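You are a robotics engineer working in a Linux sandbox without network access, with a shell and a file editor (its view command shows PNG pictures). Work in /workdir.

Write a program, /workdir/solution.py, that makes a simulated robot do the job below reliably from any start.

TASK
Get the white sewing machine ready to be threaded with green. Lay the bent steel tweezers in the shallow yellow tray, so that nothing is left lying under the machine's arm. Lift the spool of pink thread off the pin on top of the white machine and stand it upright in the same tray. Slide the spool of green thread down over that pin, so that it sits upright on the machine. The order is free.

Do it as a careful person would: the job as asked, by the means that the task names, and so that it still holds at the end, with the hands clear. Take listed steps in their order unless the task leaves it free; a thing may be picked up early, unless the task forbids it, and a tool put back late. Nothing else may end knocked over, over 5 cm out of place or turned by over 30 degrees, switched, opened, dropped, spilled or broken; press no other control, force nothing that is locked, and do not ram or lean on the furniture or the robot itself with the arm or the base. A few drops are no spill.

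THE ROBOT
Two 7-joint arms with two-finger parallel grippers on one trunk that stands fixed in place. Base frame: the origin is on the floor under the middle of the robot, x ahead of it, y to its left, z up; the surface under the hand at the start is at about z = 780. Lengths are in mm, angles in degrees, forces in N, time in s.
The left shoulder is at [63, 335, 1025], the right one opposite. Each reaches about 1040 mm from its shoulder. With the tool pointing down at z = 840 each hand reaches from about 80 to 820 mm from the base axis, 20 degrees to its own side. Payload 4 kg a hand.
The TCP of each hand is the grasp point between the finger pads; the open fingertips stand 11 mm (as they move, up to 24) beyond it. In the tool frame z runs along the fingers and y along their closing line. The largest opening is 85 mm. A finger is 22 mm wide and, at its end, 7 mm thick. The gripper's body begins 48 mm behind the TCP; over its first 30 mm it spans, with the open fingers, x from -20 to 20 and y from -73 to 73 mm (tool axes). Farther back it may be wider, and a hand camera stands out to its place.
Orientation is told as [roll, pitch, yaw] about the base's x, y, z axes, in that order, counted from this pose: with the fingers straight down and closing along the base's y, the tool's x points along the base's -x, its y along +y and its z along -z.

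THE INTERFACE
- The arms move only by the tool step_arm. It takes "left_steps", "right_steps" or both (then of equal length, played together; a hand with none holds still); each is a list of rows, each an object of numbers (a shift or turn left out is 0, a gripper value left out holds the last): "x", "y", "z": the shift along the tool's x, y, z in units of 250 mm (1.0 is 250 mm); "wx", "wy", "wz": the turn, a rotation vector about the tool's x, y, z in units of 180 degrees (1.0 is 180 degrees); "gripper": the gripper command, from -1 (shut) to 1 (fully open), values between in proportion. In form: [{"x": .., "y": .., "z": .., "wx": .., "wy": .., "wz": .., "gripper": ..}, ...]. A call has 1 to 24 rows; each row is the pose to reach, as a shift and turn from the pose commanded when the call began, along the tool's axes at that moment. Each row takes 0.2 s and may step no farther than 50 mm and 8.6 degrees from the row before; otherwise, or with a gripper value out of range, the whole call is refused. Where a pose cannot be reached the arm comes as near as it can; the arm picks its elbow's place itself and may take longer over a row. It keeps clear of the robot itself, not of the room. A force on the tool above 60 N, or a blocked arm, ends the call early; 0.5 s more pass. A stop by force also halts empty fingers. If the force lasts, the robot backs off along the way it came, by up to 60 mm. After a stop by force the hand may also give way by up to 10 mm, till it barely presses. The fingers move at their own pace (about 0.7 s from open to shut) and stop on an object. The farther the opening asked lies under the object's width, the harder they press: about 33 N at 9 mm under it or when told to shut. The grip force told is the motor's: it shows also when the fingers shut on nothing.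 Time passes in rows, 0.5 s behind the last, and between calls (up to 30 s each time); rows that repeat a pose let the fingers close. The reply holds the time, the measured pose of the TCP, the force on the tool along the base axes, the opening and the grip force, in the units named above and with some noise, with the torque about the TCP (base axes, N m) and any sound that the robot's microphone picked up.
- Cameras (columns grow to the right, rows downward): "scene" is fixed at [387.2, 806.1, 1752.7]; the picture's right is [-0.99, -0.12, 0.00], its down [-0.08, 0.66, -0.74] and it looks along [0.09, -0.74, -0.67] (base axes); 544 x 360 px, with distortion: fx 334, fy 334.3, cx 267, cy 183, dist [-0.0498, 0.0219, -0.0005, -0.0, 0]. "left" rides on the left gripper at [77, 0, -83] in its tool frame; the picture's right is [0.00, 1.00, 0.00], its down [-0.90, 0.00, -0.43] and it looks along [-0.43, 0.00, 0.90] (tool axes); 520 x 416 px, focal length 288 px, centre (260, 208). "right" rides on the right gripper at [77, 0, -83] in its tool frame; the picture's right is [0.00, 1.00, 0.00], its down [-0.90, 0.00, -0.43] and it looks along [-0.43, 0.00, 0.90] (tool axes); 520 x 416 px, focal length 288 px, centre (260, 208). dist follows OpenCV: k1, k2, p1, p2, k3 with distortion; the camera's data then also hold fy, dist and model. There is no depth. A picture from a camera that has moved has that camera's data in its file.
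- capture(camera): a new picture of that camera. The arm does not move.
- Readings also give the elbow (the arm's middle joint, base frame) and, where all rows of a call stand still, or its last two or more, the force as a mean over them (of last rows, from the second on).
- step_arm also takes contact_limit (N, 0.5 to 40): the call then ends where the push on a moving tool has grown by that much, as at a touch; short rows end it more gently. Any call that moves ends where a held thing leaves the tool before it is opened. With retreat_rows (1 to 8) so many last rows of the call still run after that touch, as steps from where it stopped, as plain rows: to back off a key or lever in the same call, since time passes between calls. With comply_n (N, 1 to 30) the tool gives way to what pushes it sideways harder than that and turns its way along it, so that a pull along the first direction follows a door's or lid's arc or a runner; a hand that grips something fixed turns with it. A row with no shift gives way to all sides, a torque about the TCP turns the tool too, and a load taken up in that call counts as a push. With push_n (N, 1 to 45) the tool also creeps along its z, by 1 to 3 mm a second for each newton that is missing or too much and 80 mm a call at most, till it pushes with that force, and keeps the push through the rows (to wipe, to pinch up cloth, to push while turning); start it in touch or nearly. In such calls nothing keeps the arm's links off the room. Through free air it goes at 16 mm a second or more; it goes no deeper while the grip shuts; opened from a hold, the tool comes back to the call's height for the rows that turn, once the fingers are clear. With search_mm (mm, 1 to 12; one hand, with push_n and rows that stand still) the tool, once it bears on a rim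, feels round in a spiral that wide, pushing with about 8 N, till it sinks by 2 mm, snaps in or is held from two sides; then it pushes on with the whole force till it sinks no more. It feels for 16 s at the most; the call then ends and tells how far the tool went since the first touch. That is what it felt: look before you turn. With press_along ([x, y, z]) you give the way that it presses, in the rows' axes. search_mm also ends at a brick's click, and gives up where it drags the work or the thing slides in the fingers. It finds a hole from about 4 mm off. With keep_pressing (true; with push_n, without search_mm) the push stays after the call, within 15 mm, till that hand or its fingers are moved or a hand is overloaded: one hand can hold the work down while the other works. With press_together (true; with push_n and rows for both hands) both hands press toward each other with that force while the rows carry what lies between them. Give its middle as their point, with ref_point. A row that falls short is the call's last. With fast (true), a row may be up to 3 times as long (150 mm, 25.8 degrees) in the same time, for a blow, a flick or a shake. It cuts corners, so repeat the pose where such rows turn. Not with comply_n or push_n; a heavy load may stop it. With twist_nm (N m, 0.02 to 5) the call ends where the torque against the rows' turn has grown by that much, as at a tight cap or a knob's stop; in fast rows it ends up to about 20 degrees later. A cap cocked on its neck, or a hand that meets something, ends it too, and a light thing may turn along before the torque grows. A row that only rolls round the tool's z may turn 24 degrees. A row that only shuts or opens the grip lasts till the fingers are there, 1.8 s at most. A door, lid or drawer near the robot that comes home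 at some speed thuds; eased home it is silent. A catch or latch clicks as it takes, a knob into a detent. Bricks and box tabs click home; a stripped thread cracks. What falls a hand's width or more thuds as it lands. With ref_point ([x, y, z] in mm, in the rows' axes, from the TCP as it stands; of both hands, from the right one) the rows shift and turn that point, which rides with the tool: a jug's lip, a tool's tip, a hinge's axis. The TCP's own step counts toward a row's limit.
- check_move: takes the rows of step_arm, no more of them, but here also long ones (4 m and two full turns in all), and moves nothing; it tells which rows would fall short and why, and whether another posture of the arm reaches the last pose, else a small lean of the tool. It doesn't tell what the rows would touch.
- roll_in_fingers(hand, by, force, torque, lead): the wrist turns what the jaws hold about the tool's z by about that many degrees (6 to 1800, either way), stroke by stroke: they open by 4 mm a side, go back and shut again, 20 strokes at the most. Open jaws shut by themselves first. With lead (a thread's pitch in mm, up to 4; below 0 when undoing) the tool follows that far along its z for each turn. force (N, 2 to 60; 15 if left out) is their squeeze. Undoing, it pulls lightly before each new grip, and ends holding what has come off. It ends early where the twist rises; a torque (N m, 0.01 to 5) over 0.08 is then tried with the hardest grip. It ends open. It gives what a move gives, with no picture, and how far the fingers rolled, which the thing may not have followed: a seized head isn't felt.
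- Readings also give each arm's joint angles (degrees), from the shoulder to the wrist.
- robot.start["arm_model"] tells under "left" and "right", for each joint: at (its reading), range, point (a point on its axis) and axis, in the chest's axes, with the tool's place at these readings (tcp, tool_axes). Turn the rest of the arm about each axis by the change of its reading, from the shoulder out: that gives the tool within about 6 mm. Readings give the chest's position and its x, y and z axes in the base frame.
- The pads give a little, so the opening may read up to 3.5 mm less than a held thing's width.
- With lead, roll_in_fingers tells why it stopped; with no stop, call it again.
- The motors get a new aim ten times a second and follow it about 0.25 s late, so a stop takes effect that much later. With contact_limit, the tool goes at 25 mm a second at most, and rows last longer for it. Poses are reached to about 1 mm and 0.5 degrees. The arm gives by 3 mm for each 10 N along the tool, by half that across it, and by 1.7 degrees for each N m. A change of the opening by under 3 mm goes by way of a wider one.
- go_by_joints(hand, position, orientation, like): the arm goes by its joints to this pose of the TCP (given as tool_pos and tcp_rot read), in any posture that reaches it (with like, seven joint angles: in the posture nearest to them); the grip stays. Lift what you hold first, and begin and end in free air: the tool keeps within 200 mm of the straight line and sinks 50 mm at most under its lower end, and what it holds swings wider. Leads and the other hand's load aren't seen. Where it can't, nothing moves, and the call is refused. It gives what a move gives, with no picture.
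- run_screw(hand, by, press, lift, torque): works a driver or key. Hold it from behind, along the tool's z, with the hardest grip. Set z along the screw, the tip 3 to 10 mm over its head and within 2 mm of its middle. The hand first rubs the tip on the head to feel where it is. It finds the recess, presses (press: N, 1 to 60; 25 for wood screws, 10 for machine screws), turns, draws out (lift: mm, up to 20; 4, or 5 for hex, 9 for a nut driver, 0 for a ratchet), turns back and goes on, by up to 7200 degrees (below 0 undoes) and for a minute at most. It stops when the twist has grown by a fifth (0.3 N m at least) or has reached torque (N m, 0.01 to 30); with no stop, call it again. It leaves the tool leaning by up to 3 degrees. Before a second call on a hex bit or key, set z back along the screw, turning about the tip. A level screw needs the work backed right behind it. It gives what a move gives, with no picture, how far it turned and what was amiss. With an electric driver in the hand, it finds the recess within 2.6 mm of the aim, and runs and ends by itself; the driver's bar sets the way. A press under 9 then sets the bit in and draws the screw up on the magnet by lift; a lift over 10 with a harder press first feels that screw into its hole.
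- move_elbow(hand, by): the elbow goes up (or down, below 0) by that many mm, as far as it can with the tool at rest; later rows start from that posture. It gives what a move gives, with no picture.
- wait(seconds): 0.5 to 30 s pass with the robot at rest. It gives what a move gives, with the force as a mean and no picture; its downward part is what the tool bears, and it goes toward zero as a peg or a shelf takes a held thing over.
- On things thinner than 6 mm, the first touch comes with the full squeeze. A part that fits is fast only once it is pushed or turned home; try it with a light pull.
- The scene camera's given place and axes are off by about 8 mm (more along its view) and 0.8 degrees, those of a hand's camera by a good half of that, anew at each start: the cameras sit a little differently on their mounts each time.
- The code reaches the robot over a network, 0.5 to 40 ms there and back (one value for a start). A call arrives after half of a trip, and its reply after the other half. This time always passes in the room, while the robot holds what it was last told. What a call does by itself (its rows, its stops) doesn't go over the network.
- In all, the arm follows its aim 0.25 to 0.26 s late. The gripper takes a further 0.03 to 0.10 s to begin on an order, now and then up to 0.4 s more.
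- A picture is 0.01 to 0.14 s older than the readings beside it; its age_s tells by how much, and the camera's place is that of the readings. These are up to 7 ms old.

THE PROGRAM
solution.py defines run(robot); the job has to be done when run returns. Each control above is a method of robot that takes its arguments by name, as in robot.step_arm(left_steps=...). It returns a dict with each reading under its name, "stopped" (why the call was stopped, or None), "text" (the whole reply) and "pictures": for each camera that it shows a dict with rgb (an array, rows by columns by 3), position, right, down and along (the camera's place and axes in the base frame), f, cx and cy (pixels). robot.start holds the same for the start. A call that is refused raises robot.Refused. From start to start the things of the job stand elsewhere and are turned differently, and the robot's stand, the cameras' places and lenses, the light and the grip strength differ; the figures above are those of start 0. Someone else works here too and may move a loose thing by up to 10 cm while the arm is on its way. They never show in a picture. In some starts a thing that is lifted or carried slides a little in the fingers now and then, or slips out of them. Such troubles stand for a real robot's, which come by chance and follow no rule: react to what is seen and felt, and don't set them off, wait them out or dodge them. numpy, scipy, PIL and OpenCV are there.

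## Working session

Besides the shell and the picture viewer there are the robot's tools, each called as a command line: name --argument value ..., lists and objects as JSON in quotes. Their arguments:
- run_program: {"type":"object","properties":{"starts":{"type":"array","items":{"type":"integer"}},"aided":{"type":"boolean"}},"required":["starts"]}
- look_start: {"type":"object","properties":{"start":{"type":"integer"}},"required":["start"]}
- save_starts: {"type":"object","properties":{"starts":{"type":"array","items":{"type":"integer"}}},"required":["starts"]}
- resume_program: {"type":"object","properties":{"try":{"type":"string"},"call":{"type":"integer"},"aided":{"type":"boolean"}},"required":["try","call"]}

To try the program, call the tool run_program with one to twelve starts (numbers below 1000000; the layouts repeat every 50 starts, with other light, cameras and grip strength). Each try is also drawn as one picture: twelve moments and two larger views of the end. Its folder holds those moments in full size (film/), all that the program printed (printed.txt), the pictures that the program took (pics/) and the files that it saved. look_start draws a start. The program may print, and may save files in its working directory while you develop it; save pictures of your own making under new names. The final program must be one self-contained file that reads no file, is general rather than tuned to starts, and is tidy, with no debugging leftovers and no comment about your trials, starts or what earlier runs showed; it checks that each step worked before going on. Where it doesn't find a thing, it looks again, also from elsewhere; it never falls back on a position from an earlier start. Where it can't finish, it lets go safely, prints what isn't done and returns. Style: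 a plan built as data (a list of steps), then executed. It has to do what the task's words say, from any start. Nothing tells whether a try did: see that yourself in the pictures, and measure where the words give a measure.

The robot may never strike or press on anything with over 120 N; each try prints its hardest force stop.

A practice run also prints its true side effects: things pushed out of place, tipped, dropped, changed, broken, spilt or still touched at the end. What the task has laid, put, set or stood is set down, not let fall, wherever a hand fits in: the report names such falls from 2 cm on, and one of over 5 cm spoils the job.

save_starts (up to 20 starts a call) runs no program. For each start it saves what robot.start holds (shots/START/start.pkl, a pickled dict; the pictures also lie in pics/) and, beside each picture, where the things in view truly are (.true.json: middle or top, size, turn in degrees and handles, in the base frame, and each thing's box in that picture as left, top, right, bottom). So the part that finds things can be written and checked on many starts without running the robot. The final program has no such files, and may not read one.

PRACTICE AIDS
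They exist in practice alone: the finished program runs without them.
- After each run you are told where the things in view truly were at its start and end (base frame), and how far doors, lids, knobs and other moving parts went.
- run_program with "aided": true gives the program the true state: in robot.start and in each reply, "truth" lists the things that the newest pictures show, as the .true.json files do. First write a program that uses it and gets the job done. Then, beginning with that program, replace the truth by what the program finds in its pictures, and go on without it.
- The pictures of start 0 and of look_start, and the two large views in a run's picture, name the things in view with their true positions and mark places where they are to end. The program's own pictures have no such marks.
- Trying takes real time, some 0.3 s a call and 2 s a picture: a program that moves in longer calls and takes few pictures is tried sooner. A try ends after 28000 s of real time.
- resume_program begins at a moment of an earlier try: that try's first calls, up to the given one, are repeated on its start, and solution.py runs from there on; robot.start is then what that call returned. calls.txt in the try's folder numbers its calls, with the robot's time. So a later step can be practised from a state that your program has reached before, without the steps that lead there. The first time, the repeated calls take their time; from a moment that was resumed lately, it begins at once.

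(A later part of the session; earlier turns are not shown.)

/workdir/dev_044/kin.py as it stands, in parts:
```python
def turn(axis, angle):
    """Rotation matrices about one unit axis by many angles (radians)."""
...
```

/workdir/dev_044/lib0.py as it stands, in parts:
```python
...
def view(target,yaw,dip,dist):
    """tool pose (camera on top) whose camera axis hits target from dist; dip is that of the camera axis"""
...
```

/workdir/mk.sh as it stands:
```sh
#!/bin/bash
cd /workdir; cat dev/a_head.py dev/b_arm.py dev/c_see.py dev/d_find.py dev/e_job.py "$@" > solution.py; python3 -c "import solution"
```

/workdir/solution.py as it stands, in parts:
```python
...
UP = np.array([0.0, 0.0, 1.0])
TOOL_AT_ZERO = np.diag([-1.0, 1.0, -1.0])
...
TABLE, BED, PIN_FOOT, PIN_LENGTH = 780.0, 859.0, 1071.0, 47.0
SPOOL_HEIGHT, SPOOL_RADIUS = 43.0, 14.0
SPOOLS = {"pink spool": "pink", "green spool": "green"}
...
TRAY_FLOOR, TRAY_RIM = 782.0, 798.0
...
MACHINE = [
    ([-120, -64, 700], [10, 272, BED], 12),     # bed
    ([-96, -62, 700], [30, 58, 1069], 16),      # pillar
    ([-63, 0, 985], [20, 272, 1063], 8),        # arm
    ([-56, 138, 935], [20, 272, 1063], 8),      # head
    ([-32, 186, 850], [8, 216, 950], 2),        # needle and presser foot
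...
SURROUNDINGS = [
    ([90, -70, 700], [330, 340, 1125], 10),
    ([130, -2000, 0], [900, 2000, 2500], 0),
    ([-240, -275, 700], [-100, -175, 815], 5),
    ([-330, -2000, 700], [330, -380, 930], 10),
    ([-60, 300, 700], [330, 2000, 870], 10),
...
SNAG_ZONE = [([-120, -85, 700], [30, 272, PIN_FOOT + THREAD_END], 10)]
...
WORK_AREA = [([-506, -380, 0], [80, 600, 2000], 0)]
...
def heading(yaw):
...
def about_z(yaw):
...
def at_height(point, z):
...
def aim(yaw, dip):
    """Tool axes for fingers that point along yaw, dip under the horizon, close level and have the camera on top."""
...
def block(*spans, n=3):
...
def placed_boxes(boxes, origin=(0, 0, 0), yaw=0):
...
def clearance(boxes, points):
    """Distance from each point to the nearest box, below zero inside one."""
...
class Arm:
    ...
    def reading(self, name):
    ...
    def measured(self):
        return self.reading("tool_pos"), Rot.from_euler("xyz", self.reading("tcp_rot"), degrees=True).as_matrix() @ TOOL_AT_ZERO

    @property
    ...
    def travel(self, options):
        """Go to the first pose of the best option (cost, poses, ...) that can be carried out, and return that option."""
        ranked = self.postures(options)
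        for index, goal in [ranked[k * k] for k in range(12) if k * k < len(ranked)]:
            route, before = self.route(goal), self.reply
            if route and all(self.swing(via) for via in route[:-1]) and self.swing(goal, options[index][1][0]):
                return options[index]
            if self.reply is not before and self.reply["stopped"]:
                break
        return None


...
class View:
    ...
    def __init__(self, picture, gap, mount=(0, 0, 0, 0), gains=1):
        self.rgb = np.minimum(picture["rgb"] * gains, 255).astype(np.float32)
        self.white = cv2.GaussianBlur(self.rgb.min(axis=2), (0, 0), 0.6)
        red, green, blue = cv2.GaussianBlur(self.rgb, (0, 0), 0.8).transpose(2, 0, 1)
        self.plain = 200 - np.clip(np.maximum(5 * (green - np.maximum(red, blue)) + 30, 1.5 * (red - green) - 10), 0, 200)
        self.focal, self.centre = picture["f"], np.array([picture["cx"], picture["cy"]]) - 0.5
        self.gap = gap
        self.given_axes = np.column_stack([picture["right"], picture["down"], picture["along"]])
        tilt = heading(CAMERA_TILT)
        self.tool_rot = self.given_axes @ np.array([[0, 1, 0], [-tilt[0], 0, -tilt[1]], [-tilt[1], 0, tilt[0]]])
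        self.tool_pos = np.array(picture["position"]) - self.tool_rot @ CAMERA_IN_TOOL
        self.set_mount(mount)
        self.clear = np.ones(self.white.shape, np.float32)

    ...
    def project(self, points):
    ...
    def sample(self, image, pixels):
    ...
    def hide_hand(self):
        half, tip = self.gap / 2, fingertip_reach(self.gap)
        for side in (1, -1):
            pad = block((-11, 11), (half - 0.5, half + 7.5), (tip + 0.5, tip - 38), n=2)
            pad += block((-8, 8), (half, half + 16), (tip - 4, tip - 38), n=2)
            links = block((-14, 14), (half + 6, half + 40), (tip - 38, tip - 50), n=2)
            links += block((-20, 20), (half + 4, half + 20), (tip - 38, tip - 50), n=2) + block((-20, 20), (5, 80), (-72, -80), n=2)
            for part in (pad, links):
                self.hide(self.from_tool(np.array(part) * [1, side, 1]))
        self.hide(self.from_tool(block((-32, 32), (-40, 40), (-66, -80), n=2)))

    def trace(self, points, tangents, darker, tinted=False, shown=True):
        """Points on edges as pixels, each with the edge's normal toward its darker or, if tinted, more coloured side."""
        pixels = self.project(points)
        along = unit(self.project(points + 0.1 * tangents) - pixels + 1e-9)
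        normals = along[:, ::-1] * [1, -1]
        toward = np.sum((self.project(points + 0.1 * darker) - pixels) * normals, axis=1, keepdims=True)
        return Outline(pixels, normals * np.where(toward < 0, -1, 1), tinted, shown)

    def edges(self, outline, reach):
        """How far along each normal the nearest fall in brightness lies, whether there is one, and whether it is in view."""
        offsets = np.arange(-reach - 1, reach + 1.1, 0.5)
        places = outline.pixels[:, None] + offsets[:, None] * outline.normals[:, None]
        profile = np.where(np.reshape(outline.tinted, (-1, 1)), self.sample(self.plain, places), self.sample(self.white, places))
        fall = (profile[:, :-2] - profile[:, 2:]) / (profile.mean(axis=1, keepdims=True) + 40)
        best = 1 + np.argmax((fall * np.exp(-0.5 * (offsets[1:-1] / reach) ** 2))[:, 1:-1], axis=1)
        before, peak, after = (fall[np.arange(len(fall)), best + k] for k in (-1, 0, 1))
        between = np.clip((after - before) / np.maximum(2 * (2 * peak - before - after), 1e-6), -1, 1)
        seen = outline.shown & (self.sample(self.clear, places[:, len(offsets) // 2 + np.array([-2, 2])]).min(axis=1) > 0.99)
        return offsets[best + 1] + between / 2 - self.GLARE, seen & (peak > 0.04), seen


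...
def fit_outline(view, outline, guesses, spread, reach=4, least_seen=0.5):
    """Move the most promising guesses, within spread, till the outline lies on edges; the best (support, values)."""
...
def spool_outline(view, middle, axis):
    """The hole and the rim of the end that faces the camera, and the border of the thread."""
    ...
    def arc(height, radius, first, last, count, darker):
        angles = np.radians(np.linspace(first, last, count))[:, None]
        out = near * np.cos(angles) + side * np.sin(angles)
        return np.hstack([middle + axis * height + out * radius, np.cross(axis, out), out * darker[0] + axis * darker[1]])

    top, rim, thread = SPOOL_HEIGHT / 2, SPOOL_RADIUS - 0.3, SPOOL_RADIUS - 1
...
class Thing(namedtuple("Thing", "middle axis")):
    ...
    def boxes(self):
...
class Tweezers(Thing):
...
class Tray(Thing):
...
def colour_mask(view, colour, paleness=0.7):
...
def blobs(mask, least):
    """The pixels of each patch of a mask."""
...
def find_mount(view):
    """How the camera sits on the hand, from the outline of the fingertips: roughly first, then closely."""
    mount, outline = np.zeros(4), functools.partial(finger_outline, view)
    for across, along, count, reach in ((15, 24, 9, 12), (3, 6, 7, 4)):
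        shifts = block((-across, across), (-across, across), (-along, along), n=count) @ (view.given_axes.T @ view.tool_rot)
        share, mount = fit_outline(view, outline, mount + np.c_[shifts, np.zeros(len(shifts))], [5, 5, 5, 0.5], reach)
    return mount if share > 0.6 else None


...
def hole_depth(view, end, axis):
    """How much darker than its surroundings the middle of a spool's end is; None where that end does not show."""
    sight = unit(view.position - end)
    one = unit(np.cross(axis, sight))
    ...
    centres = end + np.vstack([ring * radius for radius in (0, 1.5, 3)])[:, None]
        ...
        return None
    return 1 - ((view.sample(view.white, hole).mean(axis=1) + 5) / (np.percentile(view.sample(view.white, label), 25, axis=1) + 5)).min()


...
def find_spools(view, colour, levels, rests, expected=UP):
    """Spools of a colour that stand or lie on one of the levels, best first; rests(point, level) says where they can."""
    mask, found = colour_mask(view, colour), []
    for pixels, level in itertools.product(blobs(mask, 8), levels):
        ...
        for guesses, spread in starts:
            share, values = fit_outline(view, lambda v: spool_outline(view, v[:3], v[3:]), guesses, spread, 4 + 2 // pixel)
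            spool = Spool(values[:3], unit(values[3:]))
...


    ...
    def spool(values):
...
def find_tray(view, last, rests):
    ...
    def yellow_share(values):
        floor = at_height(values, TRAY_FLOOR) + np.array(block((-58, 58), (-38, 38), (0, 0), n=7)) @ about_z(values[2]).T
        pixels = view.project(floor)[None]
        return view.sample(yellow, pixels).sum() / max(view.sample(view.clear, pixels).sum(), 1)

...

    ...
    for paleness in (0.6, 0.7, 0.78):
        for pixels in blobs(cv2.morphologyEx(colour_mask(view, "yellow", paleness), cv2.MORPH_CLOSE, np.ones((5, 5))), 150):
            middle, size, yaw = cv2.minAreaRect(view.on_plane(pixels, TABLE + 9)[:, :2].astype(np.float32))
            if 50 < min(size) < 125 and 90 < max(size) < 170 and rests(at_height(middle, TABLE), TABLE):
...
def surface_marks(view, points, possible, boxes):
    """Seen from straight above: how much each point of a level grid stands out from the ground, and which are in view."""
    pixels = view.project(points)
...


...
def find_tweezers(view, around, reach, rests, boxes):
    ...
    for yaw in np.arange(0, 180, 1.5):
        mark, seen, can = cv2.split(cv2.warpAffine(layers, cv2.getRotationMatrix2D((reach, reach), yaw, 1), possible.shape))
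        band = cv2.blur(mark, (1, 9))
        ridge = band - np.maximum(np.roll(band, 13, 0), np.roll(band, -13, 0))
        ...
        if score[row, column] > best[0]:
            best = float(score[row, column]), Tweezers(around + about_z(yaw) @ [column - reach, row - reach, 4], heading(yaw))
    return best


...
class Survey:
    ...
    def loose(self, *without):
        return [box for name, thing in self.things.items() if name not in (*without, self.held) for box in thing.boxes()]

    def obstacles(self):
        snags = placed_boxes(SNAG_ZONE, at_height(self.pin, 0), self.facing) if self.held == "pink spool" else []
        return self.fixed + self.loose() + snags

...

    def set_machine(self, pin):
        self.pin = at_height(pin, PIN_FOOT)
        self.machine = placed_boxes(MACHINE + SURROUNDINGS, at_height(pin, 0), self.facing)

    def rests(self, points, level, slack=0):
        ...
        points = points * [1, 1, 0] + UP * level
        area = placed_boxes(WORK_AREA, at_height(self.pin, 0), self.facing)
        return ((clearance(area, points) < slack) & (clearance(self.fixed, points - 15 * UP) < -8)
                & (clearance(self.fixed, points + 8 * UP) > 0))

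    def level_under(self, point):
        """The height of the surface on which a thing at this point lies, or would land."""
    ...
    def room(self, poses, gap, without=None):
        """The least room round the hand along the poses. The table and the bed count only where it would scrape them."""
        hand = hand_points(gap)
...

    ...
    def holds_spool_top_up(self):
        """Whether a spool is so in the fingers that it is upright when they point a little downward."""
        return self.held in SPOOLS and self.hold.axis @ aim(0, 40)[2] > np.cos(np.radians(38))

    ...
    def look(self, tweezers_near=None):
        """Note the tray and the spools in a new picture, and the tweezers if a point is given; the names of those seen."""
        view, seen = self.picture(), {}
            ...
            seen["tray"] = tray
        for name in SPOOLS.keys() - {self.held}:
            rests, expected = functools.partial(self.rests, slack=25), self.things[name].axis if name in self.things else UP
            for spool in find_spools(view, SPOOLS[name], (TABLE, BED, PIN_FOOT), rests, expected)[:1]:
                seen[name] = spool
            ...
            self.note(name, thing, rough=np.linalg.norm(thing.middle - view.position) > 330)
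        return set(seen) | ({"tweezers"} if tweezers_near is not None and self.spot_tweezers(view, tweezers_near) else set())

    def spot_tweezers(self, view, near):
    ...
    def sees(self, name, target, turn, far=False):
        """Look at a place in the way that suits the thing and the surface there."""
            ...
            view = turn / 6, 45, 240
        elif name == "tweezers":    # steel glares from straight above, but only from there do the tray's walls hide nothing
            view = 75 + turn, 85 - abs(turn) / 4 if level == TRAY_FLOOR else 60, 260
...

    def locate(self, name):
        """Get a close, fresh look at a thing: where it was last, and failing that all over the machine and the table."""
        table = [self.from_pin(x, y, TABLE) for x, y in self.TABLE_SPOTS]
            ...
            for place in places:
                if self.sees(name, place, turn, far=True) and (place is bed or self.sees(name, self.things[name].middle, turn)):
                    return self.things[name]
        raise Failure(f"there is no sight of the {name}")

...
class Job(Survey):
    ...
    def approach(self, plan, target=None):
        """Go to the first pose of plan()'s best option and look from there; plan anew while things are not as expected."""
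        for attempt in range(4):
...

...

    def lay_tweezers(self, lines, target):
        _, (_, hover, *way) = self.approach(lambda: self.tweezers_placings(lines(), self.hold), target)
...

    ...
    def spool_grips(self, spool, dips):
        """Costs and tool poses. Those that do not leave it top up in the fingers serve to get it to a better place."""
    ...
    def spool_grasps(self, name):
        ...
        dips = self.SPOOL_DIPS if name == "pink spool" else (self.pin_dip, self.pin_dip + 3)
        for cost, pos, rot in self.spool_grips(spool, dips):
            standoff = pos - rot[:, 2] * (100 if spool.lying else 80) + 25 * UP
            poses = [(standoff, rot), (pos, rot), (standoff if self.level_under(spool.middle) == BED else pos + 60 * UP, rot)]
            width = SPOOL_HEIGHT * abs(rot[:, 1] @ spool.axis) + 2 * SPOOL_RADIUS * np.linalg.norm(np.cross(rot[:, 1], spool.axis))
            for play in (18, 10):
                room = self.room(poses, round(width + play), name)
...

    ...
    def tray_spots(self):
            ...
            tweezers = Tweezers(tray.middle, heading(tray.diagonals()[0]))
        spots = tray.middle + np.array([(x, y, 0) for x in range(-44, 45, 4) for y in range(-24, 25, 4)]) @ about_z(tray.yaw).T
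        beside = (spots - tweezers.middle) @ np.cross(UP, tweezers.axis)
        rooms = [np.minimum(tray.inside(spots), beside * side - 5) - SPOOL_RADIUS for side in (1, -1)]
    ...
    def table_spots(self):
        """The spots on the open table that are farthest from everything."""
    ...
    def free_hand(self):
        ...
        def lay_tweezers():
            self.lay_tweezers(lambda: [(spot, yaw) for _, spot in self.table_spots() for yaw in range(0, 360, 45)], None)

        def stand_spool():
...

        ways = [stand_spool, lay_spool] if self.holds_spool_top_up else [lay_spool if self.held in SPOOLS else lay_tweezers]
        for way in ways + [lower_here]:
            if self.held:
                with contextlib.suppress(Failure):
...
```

```bash
cd /workdir; ./tr.sh 046_start17 110 | cut -c1-300 | head; for s in 3 65 10; do echo == $s; ./tr.sh 046_start$s 140 | cut -c1-330 | grep -E "STAGED|shut|FAIL|stop" ; done
```

```text
117.2 travel [507 124 941] yaw 75 dip 66; pic 7; saw gr err[0 1 0] 0/0 | tr err[0 1 0] 0 | tw err[2 6 -1] 1 clarity 0.93; 
129.8 travel [727 -207 1156] yaw 0 dip 26; pic 8; saw pi err[1 0 -1] 0/0; 
137.2 travel [779 -206 1168] yaw 0 dip 29; pic 9; saw pi err[1 1 -1] 0/0;  138.2 approach pink spool [847 -205 1163] yaw 0 dip 29; shut pink spool gap 27.4 [-5.9 -1.1 11.4] [87 0 -50]; pic 10 gap 27.4 hold [-5.7 -0.1 11] pi err[0 1 0] 0/0; pic 11 gap 27.4 hold [-5.6 -0.1 10.9] pi err[1 0 0] 0/0; REF
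175.0 travel None; Traceback (most recent call last):; File "solution.py", line 1552, in run; try: _run(Tap(robot)); ~~~~^^^^^^^^^^^^; File "solution.py", line 1477, in run; results = [carry_out(job, step) for step in PLAN]; ~~~~~~~~~^^^^^^^^^^^; File "solution.py", line 1465, in carry_out; action(j
== 3
145.6 travel [681 -191 1168] yaw -10 dip 29; pic 9; saw pi err[2 1 -1] 0/0;  146.6 approach pink spool [749 -204 1163] yaw -10 dip 29; shut pink spool gap 26.9 [-4.9 0.2 8.7] [87 0 -50]; pic 10 gap 26.9 hold [-4.8 0.2 7.2] pi err[0 0 0] 0/0; pic 11 gap 26.9 hold [-4.8 0.1 7.2] pi err[0 0 1] 0/0; 
183.2 travel [452 127 988] yaw -59 dip 100; 191.1 release 46; STAGED pink spool; 
222.2 travel [437 155 950] yaw 29 dip 90; pic 13; saw gr err[0 4 0] 0/0 | pi err[0 0 -3] 90/90 y-61 | tr err[2 2 0] 0;  223.2 approach pink spool [438 152 885] yaw 28 dip 90; shut pink spool gap 43.0 [-0.6 1.6 30.2] [0 100 0]; 
252.0 travel [362 -266 933] yaw 179 dip 70; pic 14 gap 43.0 hold [-0.6 1.6 30.2] pi err[-2 2 -1] 89/90 y89; saw;  253.1 approach [362 -266 823] yaw 179 dip 70; stop 14 [361.4 -266.5 820.9] [0.6 -0.4 0.3] gap 43.0; 260.5 lower [362 -266 823] -1.7; 261.5 release 54.0; 
314.6 travel [370 -200 921] yaw 89 dip 119; pic 16; saw pi err[0 1 0] 90/90 y89;  315.6 approach pink spool [369 -252 869] yaw 89 dip 119; shut pink spool gap 27.2 [-2.7 0.7 19.4] [87 0 -50]; 
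346.5 travel [439 106 903] yaw 105 dip 30; pic 17 gap 27.2 hold [-2.8 0.2 19.8] pi err[0 0 0] 0/0; saw tr err[-1 0 0] 0;  347.5 approach tray [411 201 816] yaw 105 dip 30; stop 14 [411.2 199.7 816.5] [0.6 0.1 0.7] gap 27.2; 363.3 lower [411 201 816] 0.5; 364.2 release 38.0; 
384.7 travel [445 -150 877] yaw 79 dip 29; pic 20; saw gr err[0 1 0] 0/0 | pi err[0 4 -3] 0/0 | tr err[-1 1 0] 0;  385.7 approach green spool [456 -83 872] yaw 79 dip 29; shut green spool gap 27.2 [-6.9 1.5 11.4] [87 0 -50]; 
410.8 travel [567 -12 980] yaw 12 dip 38; 418.1 release 46; STAGED green spool; 
434.2 travel [612 -67 956] yaw -10 dip 29; pic 22; saw gr err[2 1 -2] 0/1;  435.2 approach green spool [611 -67 956] yaw -10 dip 29; shut green spool gap 27.7 [-5.7 0.8 9.4] [87 0 -50]; 
460.2 travel [687 -204 1158] yaw 0 dip 29; pic 23 gap 27.7 hold [-4.6 0.2 5.8] gr err[-2 0 1] 2/0; saw;  461.2 approach [749 -204 1099] yaw 0 dip 27; stop 4 [751.1 -203.9 1148] [0.1 -0.1 -0.3] gap 27.7; 468.5 lower [749 -204 1099] 48.7; pic 24 gap 27.7 hold [-4.8 0.1 6.7] gr err[0 0 1] 2/3; 469.5 seated False; stop 2 it sank and
== 65
172.0 travel [511 139 991] yaw -80 dip 100; 180.0 release 46; STAGED pink spool; 
219.1 travel [488 175 950] yaw 2 dip 90; pic 14; saw pi err[-5 1 -6] 90/79 y93 | tr err[-1 -1 0] 0;  220.2 approach pink spool [488 176 885] yaw 3 dip 90; shut pink spool gap 44.0 [-0.5 0.7 32] [0 -100 0]; 
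243.3 travel [503 -274 934] yaw 1 dip 70; pic 15 gap 44.0 hold [-0.5 0.7 32] pi err[-2 0 -6] 90/82 y91; saw gr err[-3 0 0] 0/0;  244.4 approach [503 -274 824] yaw 1 dip 70; stop 15 [504.4 -273.7 820] [-0.6 0.2 0.6] gap 44.0; 253.3 lower [503 -274 824] -4.3; 254.2 release 55.0; 
286.1 travel [516 -340 921] yaw -90 dip 119; pic 17; saw gr err[-3 0 0] 0/0 | pi err[-1 2 0] 90/90 y-89 | tr err[-1 -1 0] 0;  287.2 approach pink spool [516 -286 869] yaw -89 dip 119; shut pink spool gap 27.4 [-4.3 -0.4 21] [87 0 -50]; 
333.6 travel [423 130 902] yaw 45 dip 29; pic 19 gap 26.8 hold [-2.8 0 20.6] pi err[0 0 -1] 0/1; saw tr err[-3 -3 0] 0;  334.7 approach tray [493 201 816] yaw 45 dip 29; stop 14 [492.9 201.9 816.1] [-0.4 1.1 0.2] gap 26.8; 349.5 lower [493 201 816] 0.0; 350.5 release 38.0; 
403.4 travel [530 -224 877] yaw 71 dip 29; pic 24; saw gr err[0 -1 0] 0/0 | pi err[-1 0 -3] 0/0 | tr err[-1 -1 0] 0;  404.4 approach green spool [552 -158 872] yaw 71 dip 29; shut green spool gap 27.1 [-6.2 0 10.1] [87 0 -50]; 
433.2 travel [788 -219 1159] yaw 11 dip 29; pic 25 gap 27.1 hold [-5.2 0 11.1] gr err[0 0 0] 0/0; saw;  434.2 approach [845 -207 1102] yaw 11 dip 29; stop 6 [846 -207.1 1149.6] [0.5 -1.2 0.9] gap 27.1; 441.9 lower [845 -207 1102] 47.1; pic 26 gap 27.1 hold [-5.3 0 10.6] gr err[0 0 1] 1/0; 442.9 seated False; stop 2 it sank and b
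== 10
157.2 travel [678 -292 1168] yaw -9 dip 29; pic 9; saw pi err[0 1 -1] 0/0;  158.3 approach pink spool [746 -303 1163] yaw -9 dip 29; shut pink spool gap 26.7 [-4.9 -1.4 10.7] [86 0 -50]; pic 10 gap 26.7 hold [-4.8 0 11] pi err[0 0 -1] 0/0; pic 11 gap 26.7 hold [-8.6 0 11.9] pi err[0 0 0] 0/1; 
191.7 travel [437 67 992] yaw 40 dip 100; 199.5 release 46; STAGED pink spool; 
223.7 travel [402 46 950] yaw 133 dip 90; pic 13; saw gr err[-1 -2 0] 0/0 | pi err[2 -1 -2] 90/90 y43 | tr err[1 -1 0] 0;  224.7 approach pink spool [404 44 885] yaw 133 dip 90; shut pink spool gap 42.6 [1 0 31.6] [0 100 0]; STOP joints stopped the held thing left the tool; 
248.7 travel None;  248.7 approach FAIL the fingers lost the pink spool; 
281.1 travel [499 -284 924] yaw -62 dip 116; pic 15; saw gr err[-1 -2 0] 0/0 | pi err[-2 3 0] 90/90 y-61 | tr err[1 -1 0] 0;  282.2 approach pink spool [478 -241 869] yaw -61 dip 116; shut pink spool gap 26.6 [-5 -0.4 21.2] [90 0 -44]; 
350.3 travel [433 -8 895] yaw 90 dip 25; pic 17 gap 26.9 hold [-3 0.1 21.1] pi err[0 1 -1] 0/1; saw tr err[0 -1 0] 0;  351.4 approach tray [432 93 815] yaw 90 dip 25; stop 15 [432.1 93 814.8] [-0.6 -0.5 0.2] gap 26.9; 367.0 lower [432 93 815] -0.6; 368.0 release 38.0; 
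386.9 travel [343 -223 877] yaw 110 dip 29; pic 20; saw gr err[0 0 0] 0/0 | pi err[0 2 -3] 0/0 | tr err[0 -1 0] 0;  388.0 approach green spool [319 -157 872] yaw 110 dip 29; shut green spool gap 27.2 [-7.6 1.7 9] [86 0 -50]; REFUSED go_by_joints [558 -175 1023] [30 16 -11 126 102 42 -77] it found no way there; nothing moved; 
419.5 travel [555 -129 979] yaw 17 dip 38; 426.7 release 46; STAGED green spool; 
479.4 travel [464 -178 921] yaw 112 dip 119; pic 24; saw gr err[1 -2 0] 90/90 y113;  480.4 approach green spool [485 -226 869] yaw 113 dip 119; shut green spool gap 27.9 [-4.5 0.5 21] [87 0 -50]; 
508.3 travel [677 -293 1163] yaw -9 dip 30; pic 25 gap 27.0 hold [-3.6 -0.1 19.9] gr err[0 0 -1] 0/1; saw;  509.3 approach [737 -303 1106] yaw -9 dip 30; stop 6 [738.1 -302.5 1151.6] [-0.5 -0.6 1] gap 27.0; 517.0 lower [737 -303 1106] 46.0; pic 26 gap 27.0 hold [-3.4 -0.1 18.9] gr err[0 0 0] 1/1; 518.1 seated False; stop 2 it sa
```

```bash
cd /workdir; grep -A8 "pic 11 " runs/046_start17/trace.txt | cut -c1-260; tail -5 runs/046_start17/joints.txt; grep -h REFUSED runs/03[1-6]*/trace.txt runs/04*/trace.txt | cut -c1-150 | awk '{print $NF, $(NF-1), $(NF-2), $(NF-3), $(NF-4)}' | sort | uniq -c; grep -c REFUSED runs/03[1-6]*/trace.txt | grep -v ':0'
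```

```text
   pic 11 call 56 gap 27.4 hold [-5.6 -0.1 10.9] pi err[ 1. -0. -0.] 0/0
   REFUSED go_by_joints [471. 170. 992.] [ 53.  46.  -4.  48.  12.  80. 123.] it found no way there; nothing moved
   REFUSED go_by_joints [471. 170. 992.] [ 50.  46. -10.  48.  16.  81. 121.] it found no way there; nothing moved
   REFUSED go_by_joints [471. 170. 992.] [ 47.  47. -18.  48.  22.  82. 118.] it found no way there; nothing moved
   REFUSED go_by_joints [471. 170. 992.] [ 42.  49. -34.  48.  34.  85. 113.] it found no way there; nothing moved
   REFUSED go_by_joints [471. 170. 992.] [ 37.  55. -57.  47.  53.  91. 106.] it found no way there; nothing moved
   REFUSED go_by_joints [496. 140. 992.] [  46.   43.    3.   54.   -9.   75. -142.] it found no way there; nothing moved
   REFUSED go_by_joints [496. 140. 992.] [  57.   44.   29.   55.  -27.   78. -132.] it found no way there; nothing moved
   REFUSED go_by_joints [473. 180. 992.] [ 54.  51.  -5.  38.  14.  89. 103.] it found no way there; nothing moved
29 94.9 [ 28.  33. -15. 125.  18. -32.   1.] [ 27.  34. -15. 126.  18. -32.   2.]
39 117.2 [ 27.  38. -20.  79.  -1.  45.  36.] [ 28.  38. -20.  78.  -1.  45.  35.]
43 129.8 [ 48.  20.  43.  99.  -2.   3. -13.] [ 49.  20.  44.  99.  -3.   3. -12.]
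46 137.2 [ 34.  24.  29.  84.  -2.  15. -11.] [ 34.  24.  29.  84.  -2.  15. -12.]
60 175.0 [  76.   58.   85.   60.  -67.   94. -135.] [  71.   56.   78.   56.  -60.   95. -134.]
     20 moved nothing there; way no
```

```bash
cd /workdir; ./mk.sh; awk 'length>120 {n++} END {print n, NR}' solution.py; for f in dev/a_head.py dev/b_arm.py dev/c_see.py dev/d_find.py dev/e_job.py; do awk -v f=$f 'length>120 {print f":"NR": "length}' $f; done | tr '\n' ' '; python3 -m pyflakes solution.py 2>&1 | head; python3 - <<'P'
import ast,collections,re
s=open('/workdir/solution.py').read(); t=ast.parse(s)
names=[n.name for n in ast.walk(t) if isinstance(n,(ast.FunctionDef,ast.ClassDef))]+[x.id for n in ast.walk(t) if isinstance(n,ast.Assign) for tt in n.targets for x in ast.walk(tt) if isinstance(x,ast.Name)]
print([n for n in set(names) if len(re.findall(r'\b%s\b'%n,s))<2])
P
```

```text
32 1482
dev/b_arm.py:69: 128 dev/b_arm.py:203: 121 dev/c_see.py:14: 122 dev/c_see.py:56: 132 dev/c_see.py:62: 121 dev/c_see.py:70: 125 dev/c_see.py:73: 129 dev/c_see.py:78: 125 dev/c_see.py:140: 122 dev/d_find.py:84: 124 dev/d_find.py:126: 137 dev/d_find.py:137: 121 dev/d_find.py:148: 123 dev/d_find.py:185: 121 dev/d_find.py:203: 124 dev/d_find.py:219: 122 dev/d_find.py:258: 124 dev/d_find.py:268: 126 dev/e_job.py:27: 121 dev/e_job.py:54: 121 dev/e_job.py:104: 123 dev/e_job.py:110: 124 dev/e_job.py:115: 125 dev/e_job.py:149: 124 dev/e_job.py:156: 121 dev/e_job.py:165: 128 dev/e_job.py:215: 123 dev/e_job.py:394: 126 dev/e_job.py:395: 131 dev/e_job.py:528: 127 dev/e_job.py:542: 121 dev/e_job.py:555: 124 
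python3.13: No module named pyflakes
[]
```

```bash
cd /workdir; cp -r dev dev_046; python3 - <<'P'
E={
'b_arm':[
('''        return self.reading("tool_pos"), Rot.from_euler("xyz", self.reading("tcp_rot"), degrees=True).as_matrix() @ TOOL_AT_ZERO
''','''        turn = Rot.from_euler("xyz", self.reading("tcp_rot"), degrees=True)
        return self.reading("tool_pos"), turn.as_matrix() @ TOOL_AT_ZERO
'''),
('"""Go to the first pose of the best option (cost, poses, ...) that can be carried out, and return that option."""','"""Go to the first pose of the best option (cost, poses, ...) that can be carried out, and return it."""'),
],
'c_see':[
('''        self.plain = 200 - np.clip(np.maximum(5 * (green - np.maximum(red, blue)) + 30, 1.5 * (red - green) - 10), 0, 200)
''','''        greenness, pinkness = 5 * (green - np.maximum(red, blue)) + 30, 1.5 * (red - green) - 10
        self.plain = 200 - np.clip(np.maximum(greenness, pinkness), 0, 200)
'''),
('''            links += block((-20, 20), (half + 4, half + 20), (tip - 38, tip - 50), n=2) + block((-20, 20), (5, 80), (-72, -80), n=2)
''','''            links += block((-20, 20), (half + 4, half + 20), (tip - 38, tip - 50), n=2)
            links += block((-20, 20), (5, 80), (-72, -80), n=2)
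'''),
('"""Points on edges as pixels, each with the edge\'s normal toward its darker or, if tinted, more coloured side."""','"""Points on edges as pixels, each with a normal toward the darker or, if tinted, more coloured side."""'),
('"""How far along each normal the nearest fall in brightness lies, whether there is one, and whether it is in view."""','"""How far along each normal the nearest fall in brightness lies, if there is one, and if it is in view."""'),
('''        profile = np.where(np.reshape(outline.tinted, (-1, 1)), self.sample(self.plain, places), self.sample(self.white, places))
''','''        tinted = np.reshape(outline.tinted, (-1, 1))
        profile = np.where(tinted, self.sample(self.plain, places), self.sample(self.white, places))
'''),
('''        seen = outline.shown & (self.sample(self.clear, places[:, len(offsets) // 2 + np.array([-2, 2])]).min(axis=1) > 0.99)
''','''        either_side = places[:, len(offsets) // 2 + np.array([-2, 2])]
        seen = outline.shown & (self.sample(self.clear, either_side).min(axis=1) > 0.99)
'''),
('''        return np.hstack([middle + axis * height + out * radius, np.cross(axis, out), out * darker[0] + axis * darker[1]])
''','''        points = middle + axis * height + out * radius
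        return np.hstack([points, np.cross(axis, out), out * darker[0] + axis * darker[1]])
'''),
],
'd_find':[
('''        shifts = block((-across, across), (-across, across), (-along, along), n=count) @ (view.given_axes.T @ view.tool_rot)
''','''        shifts = block((-across, across), (-across, across), (-along, along), n=count)
        shifts = shifts @ (view.given_axes.T @ view.tool_rot)
'''),
('''    return 1 - ((view.sample(view.white, hole).mean(axis=1) + 5) / (np.percentile(view.sample(view.white, label), 25, axis=1) + 5)).min()
''','''    inner, outer = (view.sample(view.white, pixels) + 5 for pixels in (hole, label))
    return 1 - (inner.mean(axis=1) / np.percentile(outer, 25, axis=1)).min()
'''),
('''    """Spools of a colour that stand or lie on one of the levels, best first; rests(point, level) says where they can."""
''','''    """Spools of a colour that stand or lie on one of the levels, best first; rests(point, level) says where."""
    def outline(values):
        return spool_outline(view, values[:3], values[3:])

'''),
('fit_outline(view, lambda v: spool_outline(view, v[:3], v[3:]), guesses, spread, 4 + 2 // pixel)','fit_outline(view, outline, guesses, spread, reach=4 + 2 // pixel)'),
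('''        floor = at_height(values, TRAY_FLOOR) + np.array(block((-58, 58), (-38, 38), (0, 0), n=7)) @ about_z(values[2]).T
        pixels = view.project(floor)[None]
''','''        floor = np.array(block((-58, 58), (-38, 38), (0, 0), n=7)) @ about_z(values[2]).T
        pixels = view.project(at_height(values, TRAY_FLOOR) + floor)[None]
'''),
('''        for pixels in blobs(cv2.morphologyEx(colour_mask(view, "yellow", paleness), cv2.MORPH_CLOSE, np.ones((5, 5))), 150):
''','''        mask = cv2.morphologyEx(colour_mask(view, "yellow", paleness), cv2.MORPH_CLOSE, np.ones((5, 5)))
        for pixels in blobs(mask, 150):
'''),
('"""Seen from straight above: how much each point of a level grid stands out from the ground, and which are in view."""','"""How much each point of a level grid stands out from the ground round it, and which are in view."""'),
('''        mark, seen, can = cv2.split(cv2.warpAffine(layers, cv2.getRotationMatrix2D((reach, reach), yaw, 1), possible.shape))
''','''        turn = cv2.getRotationMatrix2D((reach, reach), yaw, 1)
        mark, seen, can = cv2.split(cv2.warpAffine(layers, turn, possible.shape))
'''),
('''            best = float(score[row, column]), Tweezers(around + about_z(yaw) @ [column - reach, row - reach, 4], heading(yaw))
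''','''            middle = around + about_z(yaw) @ [column - reach, row - reach, 4]
            best = float(score[row, column]), Tweezers(middle, heading(yaw))
'''),
],
'e_job':[
('''        snags = placed_boxes(SNAG_ZONE, at_height(self.pin, 0), self.facing) if self.held == "pink spool" else []
''','''        snags = self.round_pin(SNAG_ZONE) if self.held == "pink spool" else []
'''),
('''    def set_machine(self, pin):
        self.pin = at_height(pin, PIN_FOOT)
        self.machine = placed_boxes(MACHINE + SURROUNDINGS, at_height(pin, 0), self.facing)
''','''    def round_pin(self, boxes):
        return placed_boxes(boxes, at_height(self.pin, 0), self.facing)

    def set_machine(self, pin):
        self.pin = at_height(pin, PIN_FOOT)
        self.machine = self.round_pin(MACHINE + SURROUNDINGS)
'''),
('''        area = placed_boxes(WORK_AREA, at_height(self.pin, 0), self.facing)
        return ((clearance(area, points) < slack) & (clearance(self.fixed, points - 15 * UP) < -8)
''','''        return ((clearance(self.round_pin(WORK_AREA), points) < slack) & (clearance(self.fixed, points - 15 * UP) < -8)
'''),
('''        return [box for name, thing in self.things.items() if name not in (*without, self.held) for box in thing.boxes()]
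''','''        return [box for name in self.things if name not in (*without, self.held) for box in self.things[name].boxes()]
'''),
('"""The least room round the hand along the poses. The table and the bed count only where it would scrape them."""','"""The least room round the hand along the poses. Table and bed count only where it would scrape them."""'),
('"""Note the tray and the spools in a new picture, and the tweezers if a point is given; the names of those seen."""','"""Note the tray, the spools and, near a given point, the tweezers in a new picture; the names of those seen."""'),
('''        for name in SPOOLS.keys() - {self.held}:
            rests, expected = functools.partial(self.rests, slack=25), self.things[name].axis if name in self.things else UP
''','''        rests = functools.partial(self.rests, slack=25)
        for name in SPOOLS.keys() - {self.held}:
            expected = self.things[name].axis if name in self.things else UP
'''),
('''        return set(seen) | ({"tweezers"} if tweezers_near is not None and self.spot_tweezers(view, tweezers_near) else set())
''','''        if tweezers_near is not None and self.spot_tweezers(view, tweezers_near):
            return {*seen, "tweezers"}
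        return set(seen)
'''),
("# steel glares from straight above, but only from there do the tray's walls hide nothing","# steel glares from straight above, but in the tray the walls would hide it"),
('"""Get a close, fresh look at a thing: where it was last, and failing that all over the machine and the table."""','"""Get a close, fresh look at a thing: where it was last, or else all over the machine and the table."""'),
('''                if self.sees(name, place, turn, far=True) and (place is bed or self.sees(name, self.things[name].middle, turn)):
                    return self.things[name]
''','''                sighted = self.sees(name, place, turn, far=True)
                if sighted and (place is bed or self.sees(name, self.things[name].middle, turn)):
                    return self.things[name]
'''),
('"""Go to the first pose of plan()\'s best option and look from there; plan anew while things are not as expected."""','"""Go to the first pose of plan()\'s best option and look; plan anew while things are not as expected."""'),
('''            poses = [(standoff, rot), (pos, rot), (standoff if self.level_under(spool.middle) == BED else pos + 60 * UP, rot)]
            width = SPOOL_HEIGHT * abs(rot[:, 1] @ spool.axis) + 2 * SPOOL_RADIUS * np.linalg.norm(np.cross(rot[:, 1], spool.axis))
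''','''            poses = [(standoff, rot), (pos, rot), (standoff if under_arm else pos + 60 * UP, rot)]
            lengthwise, crosswise = abs(rot[:, 1] @ spool.axis), np.linalg.norm(np.cross(rot[:, 1], spool.axis))
            width = SPOOL_HEIGHT * lengthwise + 2 * SPOOL_RADIUS * crosswise
'''),
('''        for cost, pos, rot in self.spool_grips(spool, dips):
''','''        under_arm = self.level_under(spool.middle) == BED
        for cost, pos, rot in self.spool_grips(spool, dips):
'''),
('''        spots = tray.middle + np.array([(x, y, 0) for x in range(-44, 45, 4) for y in range(-24, 25, 4)]) @ about_z(tray.yaw).T
''','''        grid = np.array([(x, y, 0) for x in range(-44, 45, 4) for y in range(-24, 25, 4)])
        spots = tray.middle + grid @ about_z(tray.yaw).T
'''),
('''            self.lay_tweezers(lambda: [(spot, yaw) for _, spot in self.table_spots() for yaw in range(0, 360, 45)], None)
''','''            self.lay_tweezers(lambda: [(spot, yaw) for _, spot in self.table_spots() for yaw in range(0, 360, 45)])
'''),
('def lay_tweezers(self, lines, target):','def lay_tweezers(self, lines, target=None):'),
('''        ways = [stand_spool, lay_spool] if self.holds_spool_top_up else [lay_spool if self.held in SPOOLS else lay_tweezers]
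        for way in ways + [lower_here]:
''','''        lay = lay_spool if self.held in SPOOLS else lay_tweezers
        for way in [stand_spool] * self.holds_spool_top_up + [lay, lower_here]:
'''),
("        return self.held in SPOOLS and self.hold.axis @ aim(0, 40)[2] > np.cos(np.radians(38))","        return self.held in SPOOLS and bool(self.hold.axis @ aim(0, 40)[2] > np.cos(np.radians(38)))"),
]}
for f,L in E.items():
    p='dev/%s.py'%f; s=open(p).read()
    for a,b in L:
        assert s.count(a)==1,(f,a); s=s.replace(a,b)
    open(p,'w').write(s)
P
./mk.sh; awk 'length>120 {print NR": "length}' solution.py; OMP_NUM_THREADS=1 python3 tm.py 13 22 26 3
```

```text
13 twee y0 d25 c23; tray y57 d26 c4; pink y9 d26 c5; tray y14 d25 c-25; gree y40 d26 c-30; - y10 d25 c-6;The job is done.
   sim 142 cpu 41.9 0 [] []
22 twee y0 d25 c46; tray y123 d40 c55; pink y-10 d29 c-11; tray y105 d34 c-19; gree y110 d29 c-28; - y20 d29 c-8;The job is done.
   sim 143 cpu 49.7 0 [] []
26 twee y0 d25 c70; tray y123 d39 c55; pink y20 d29 c-8; tray y105 d34 c-19; gree y130 d29 c-30; - y40 d30 c-8;The job is done.
   sim 155 cpu 49.1 0 [] []
3 twee y0 d25 c23; tray y57 d26 c4; pink y-10 d29 c-11; tray y75 d34 c-19; gree y80 d29 c-30; - y20 d29 c-8;The job is done.
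   sim 130 cpu 40.4 0 [] []
```

```bash
cd /workdir
./mk.sh dev/x_log.py
```

```text
(no output)
```

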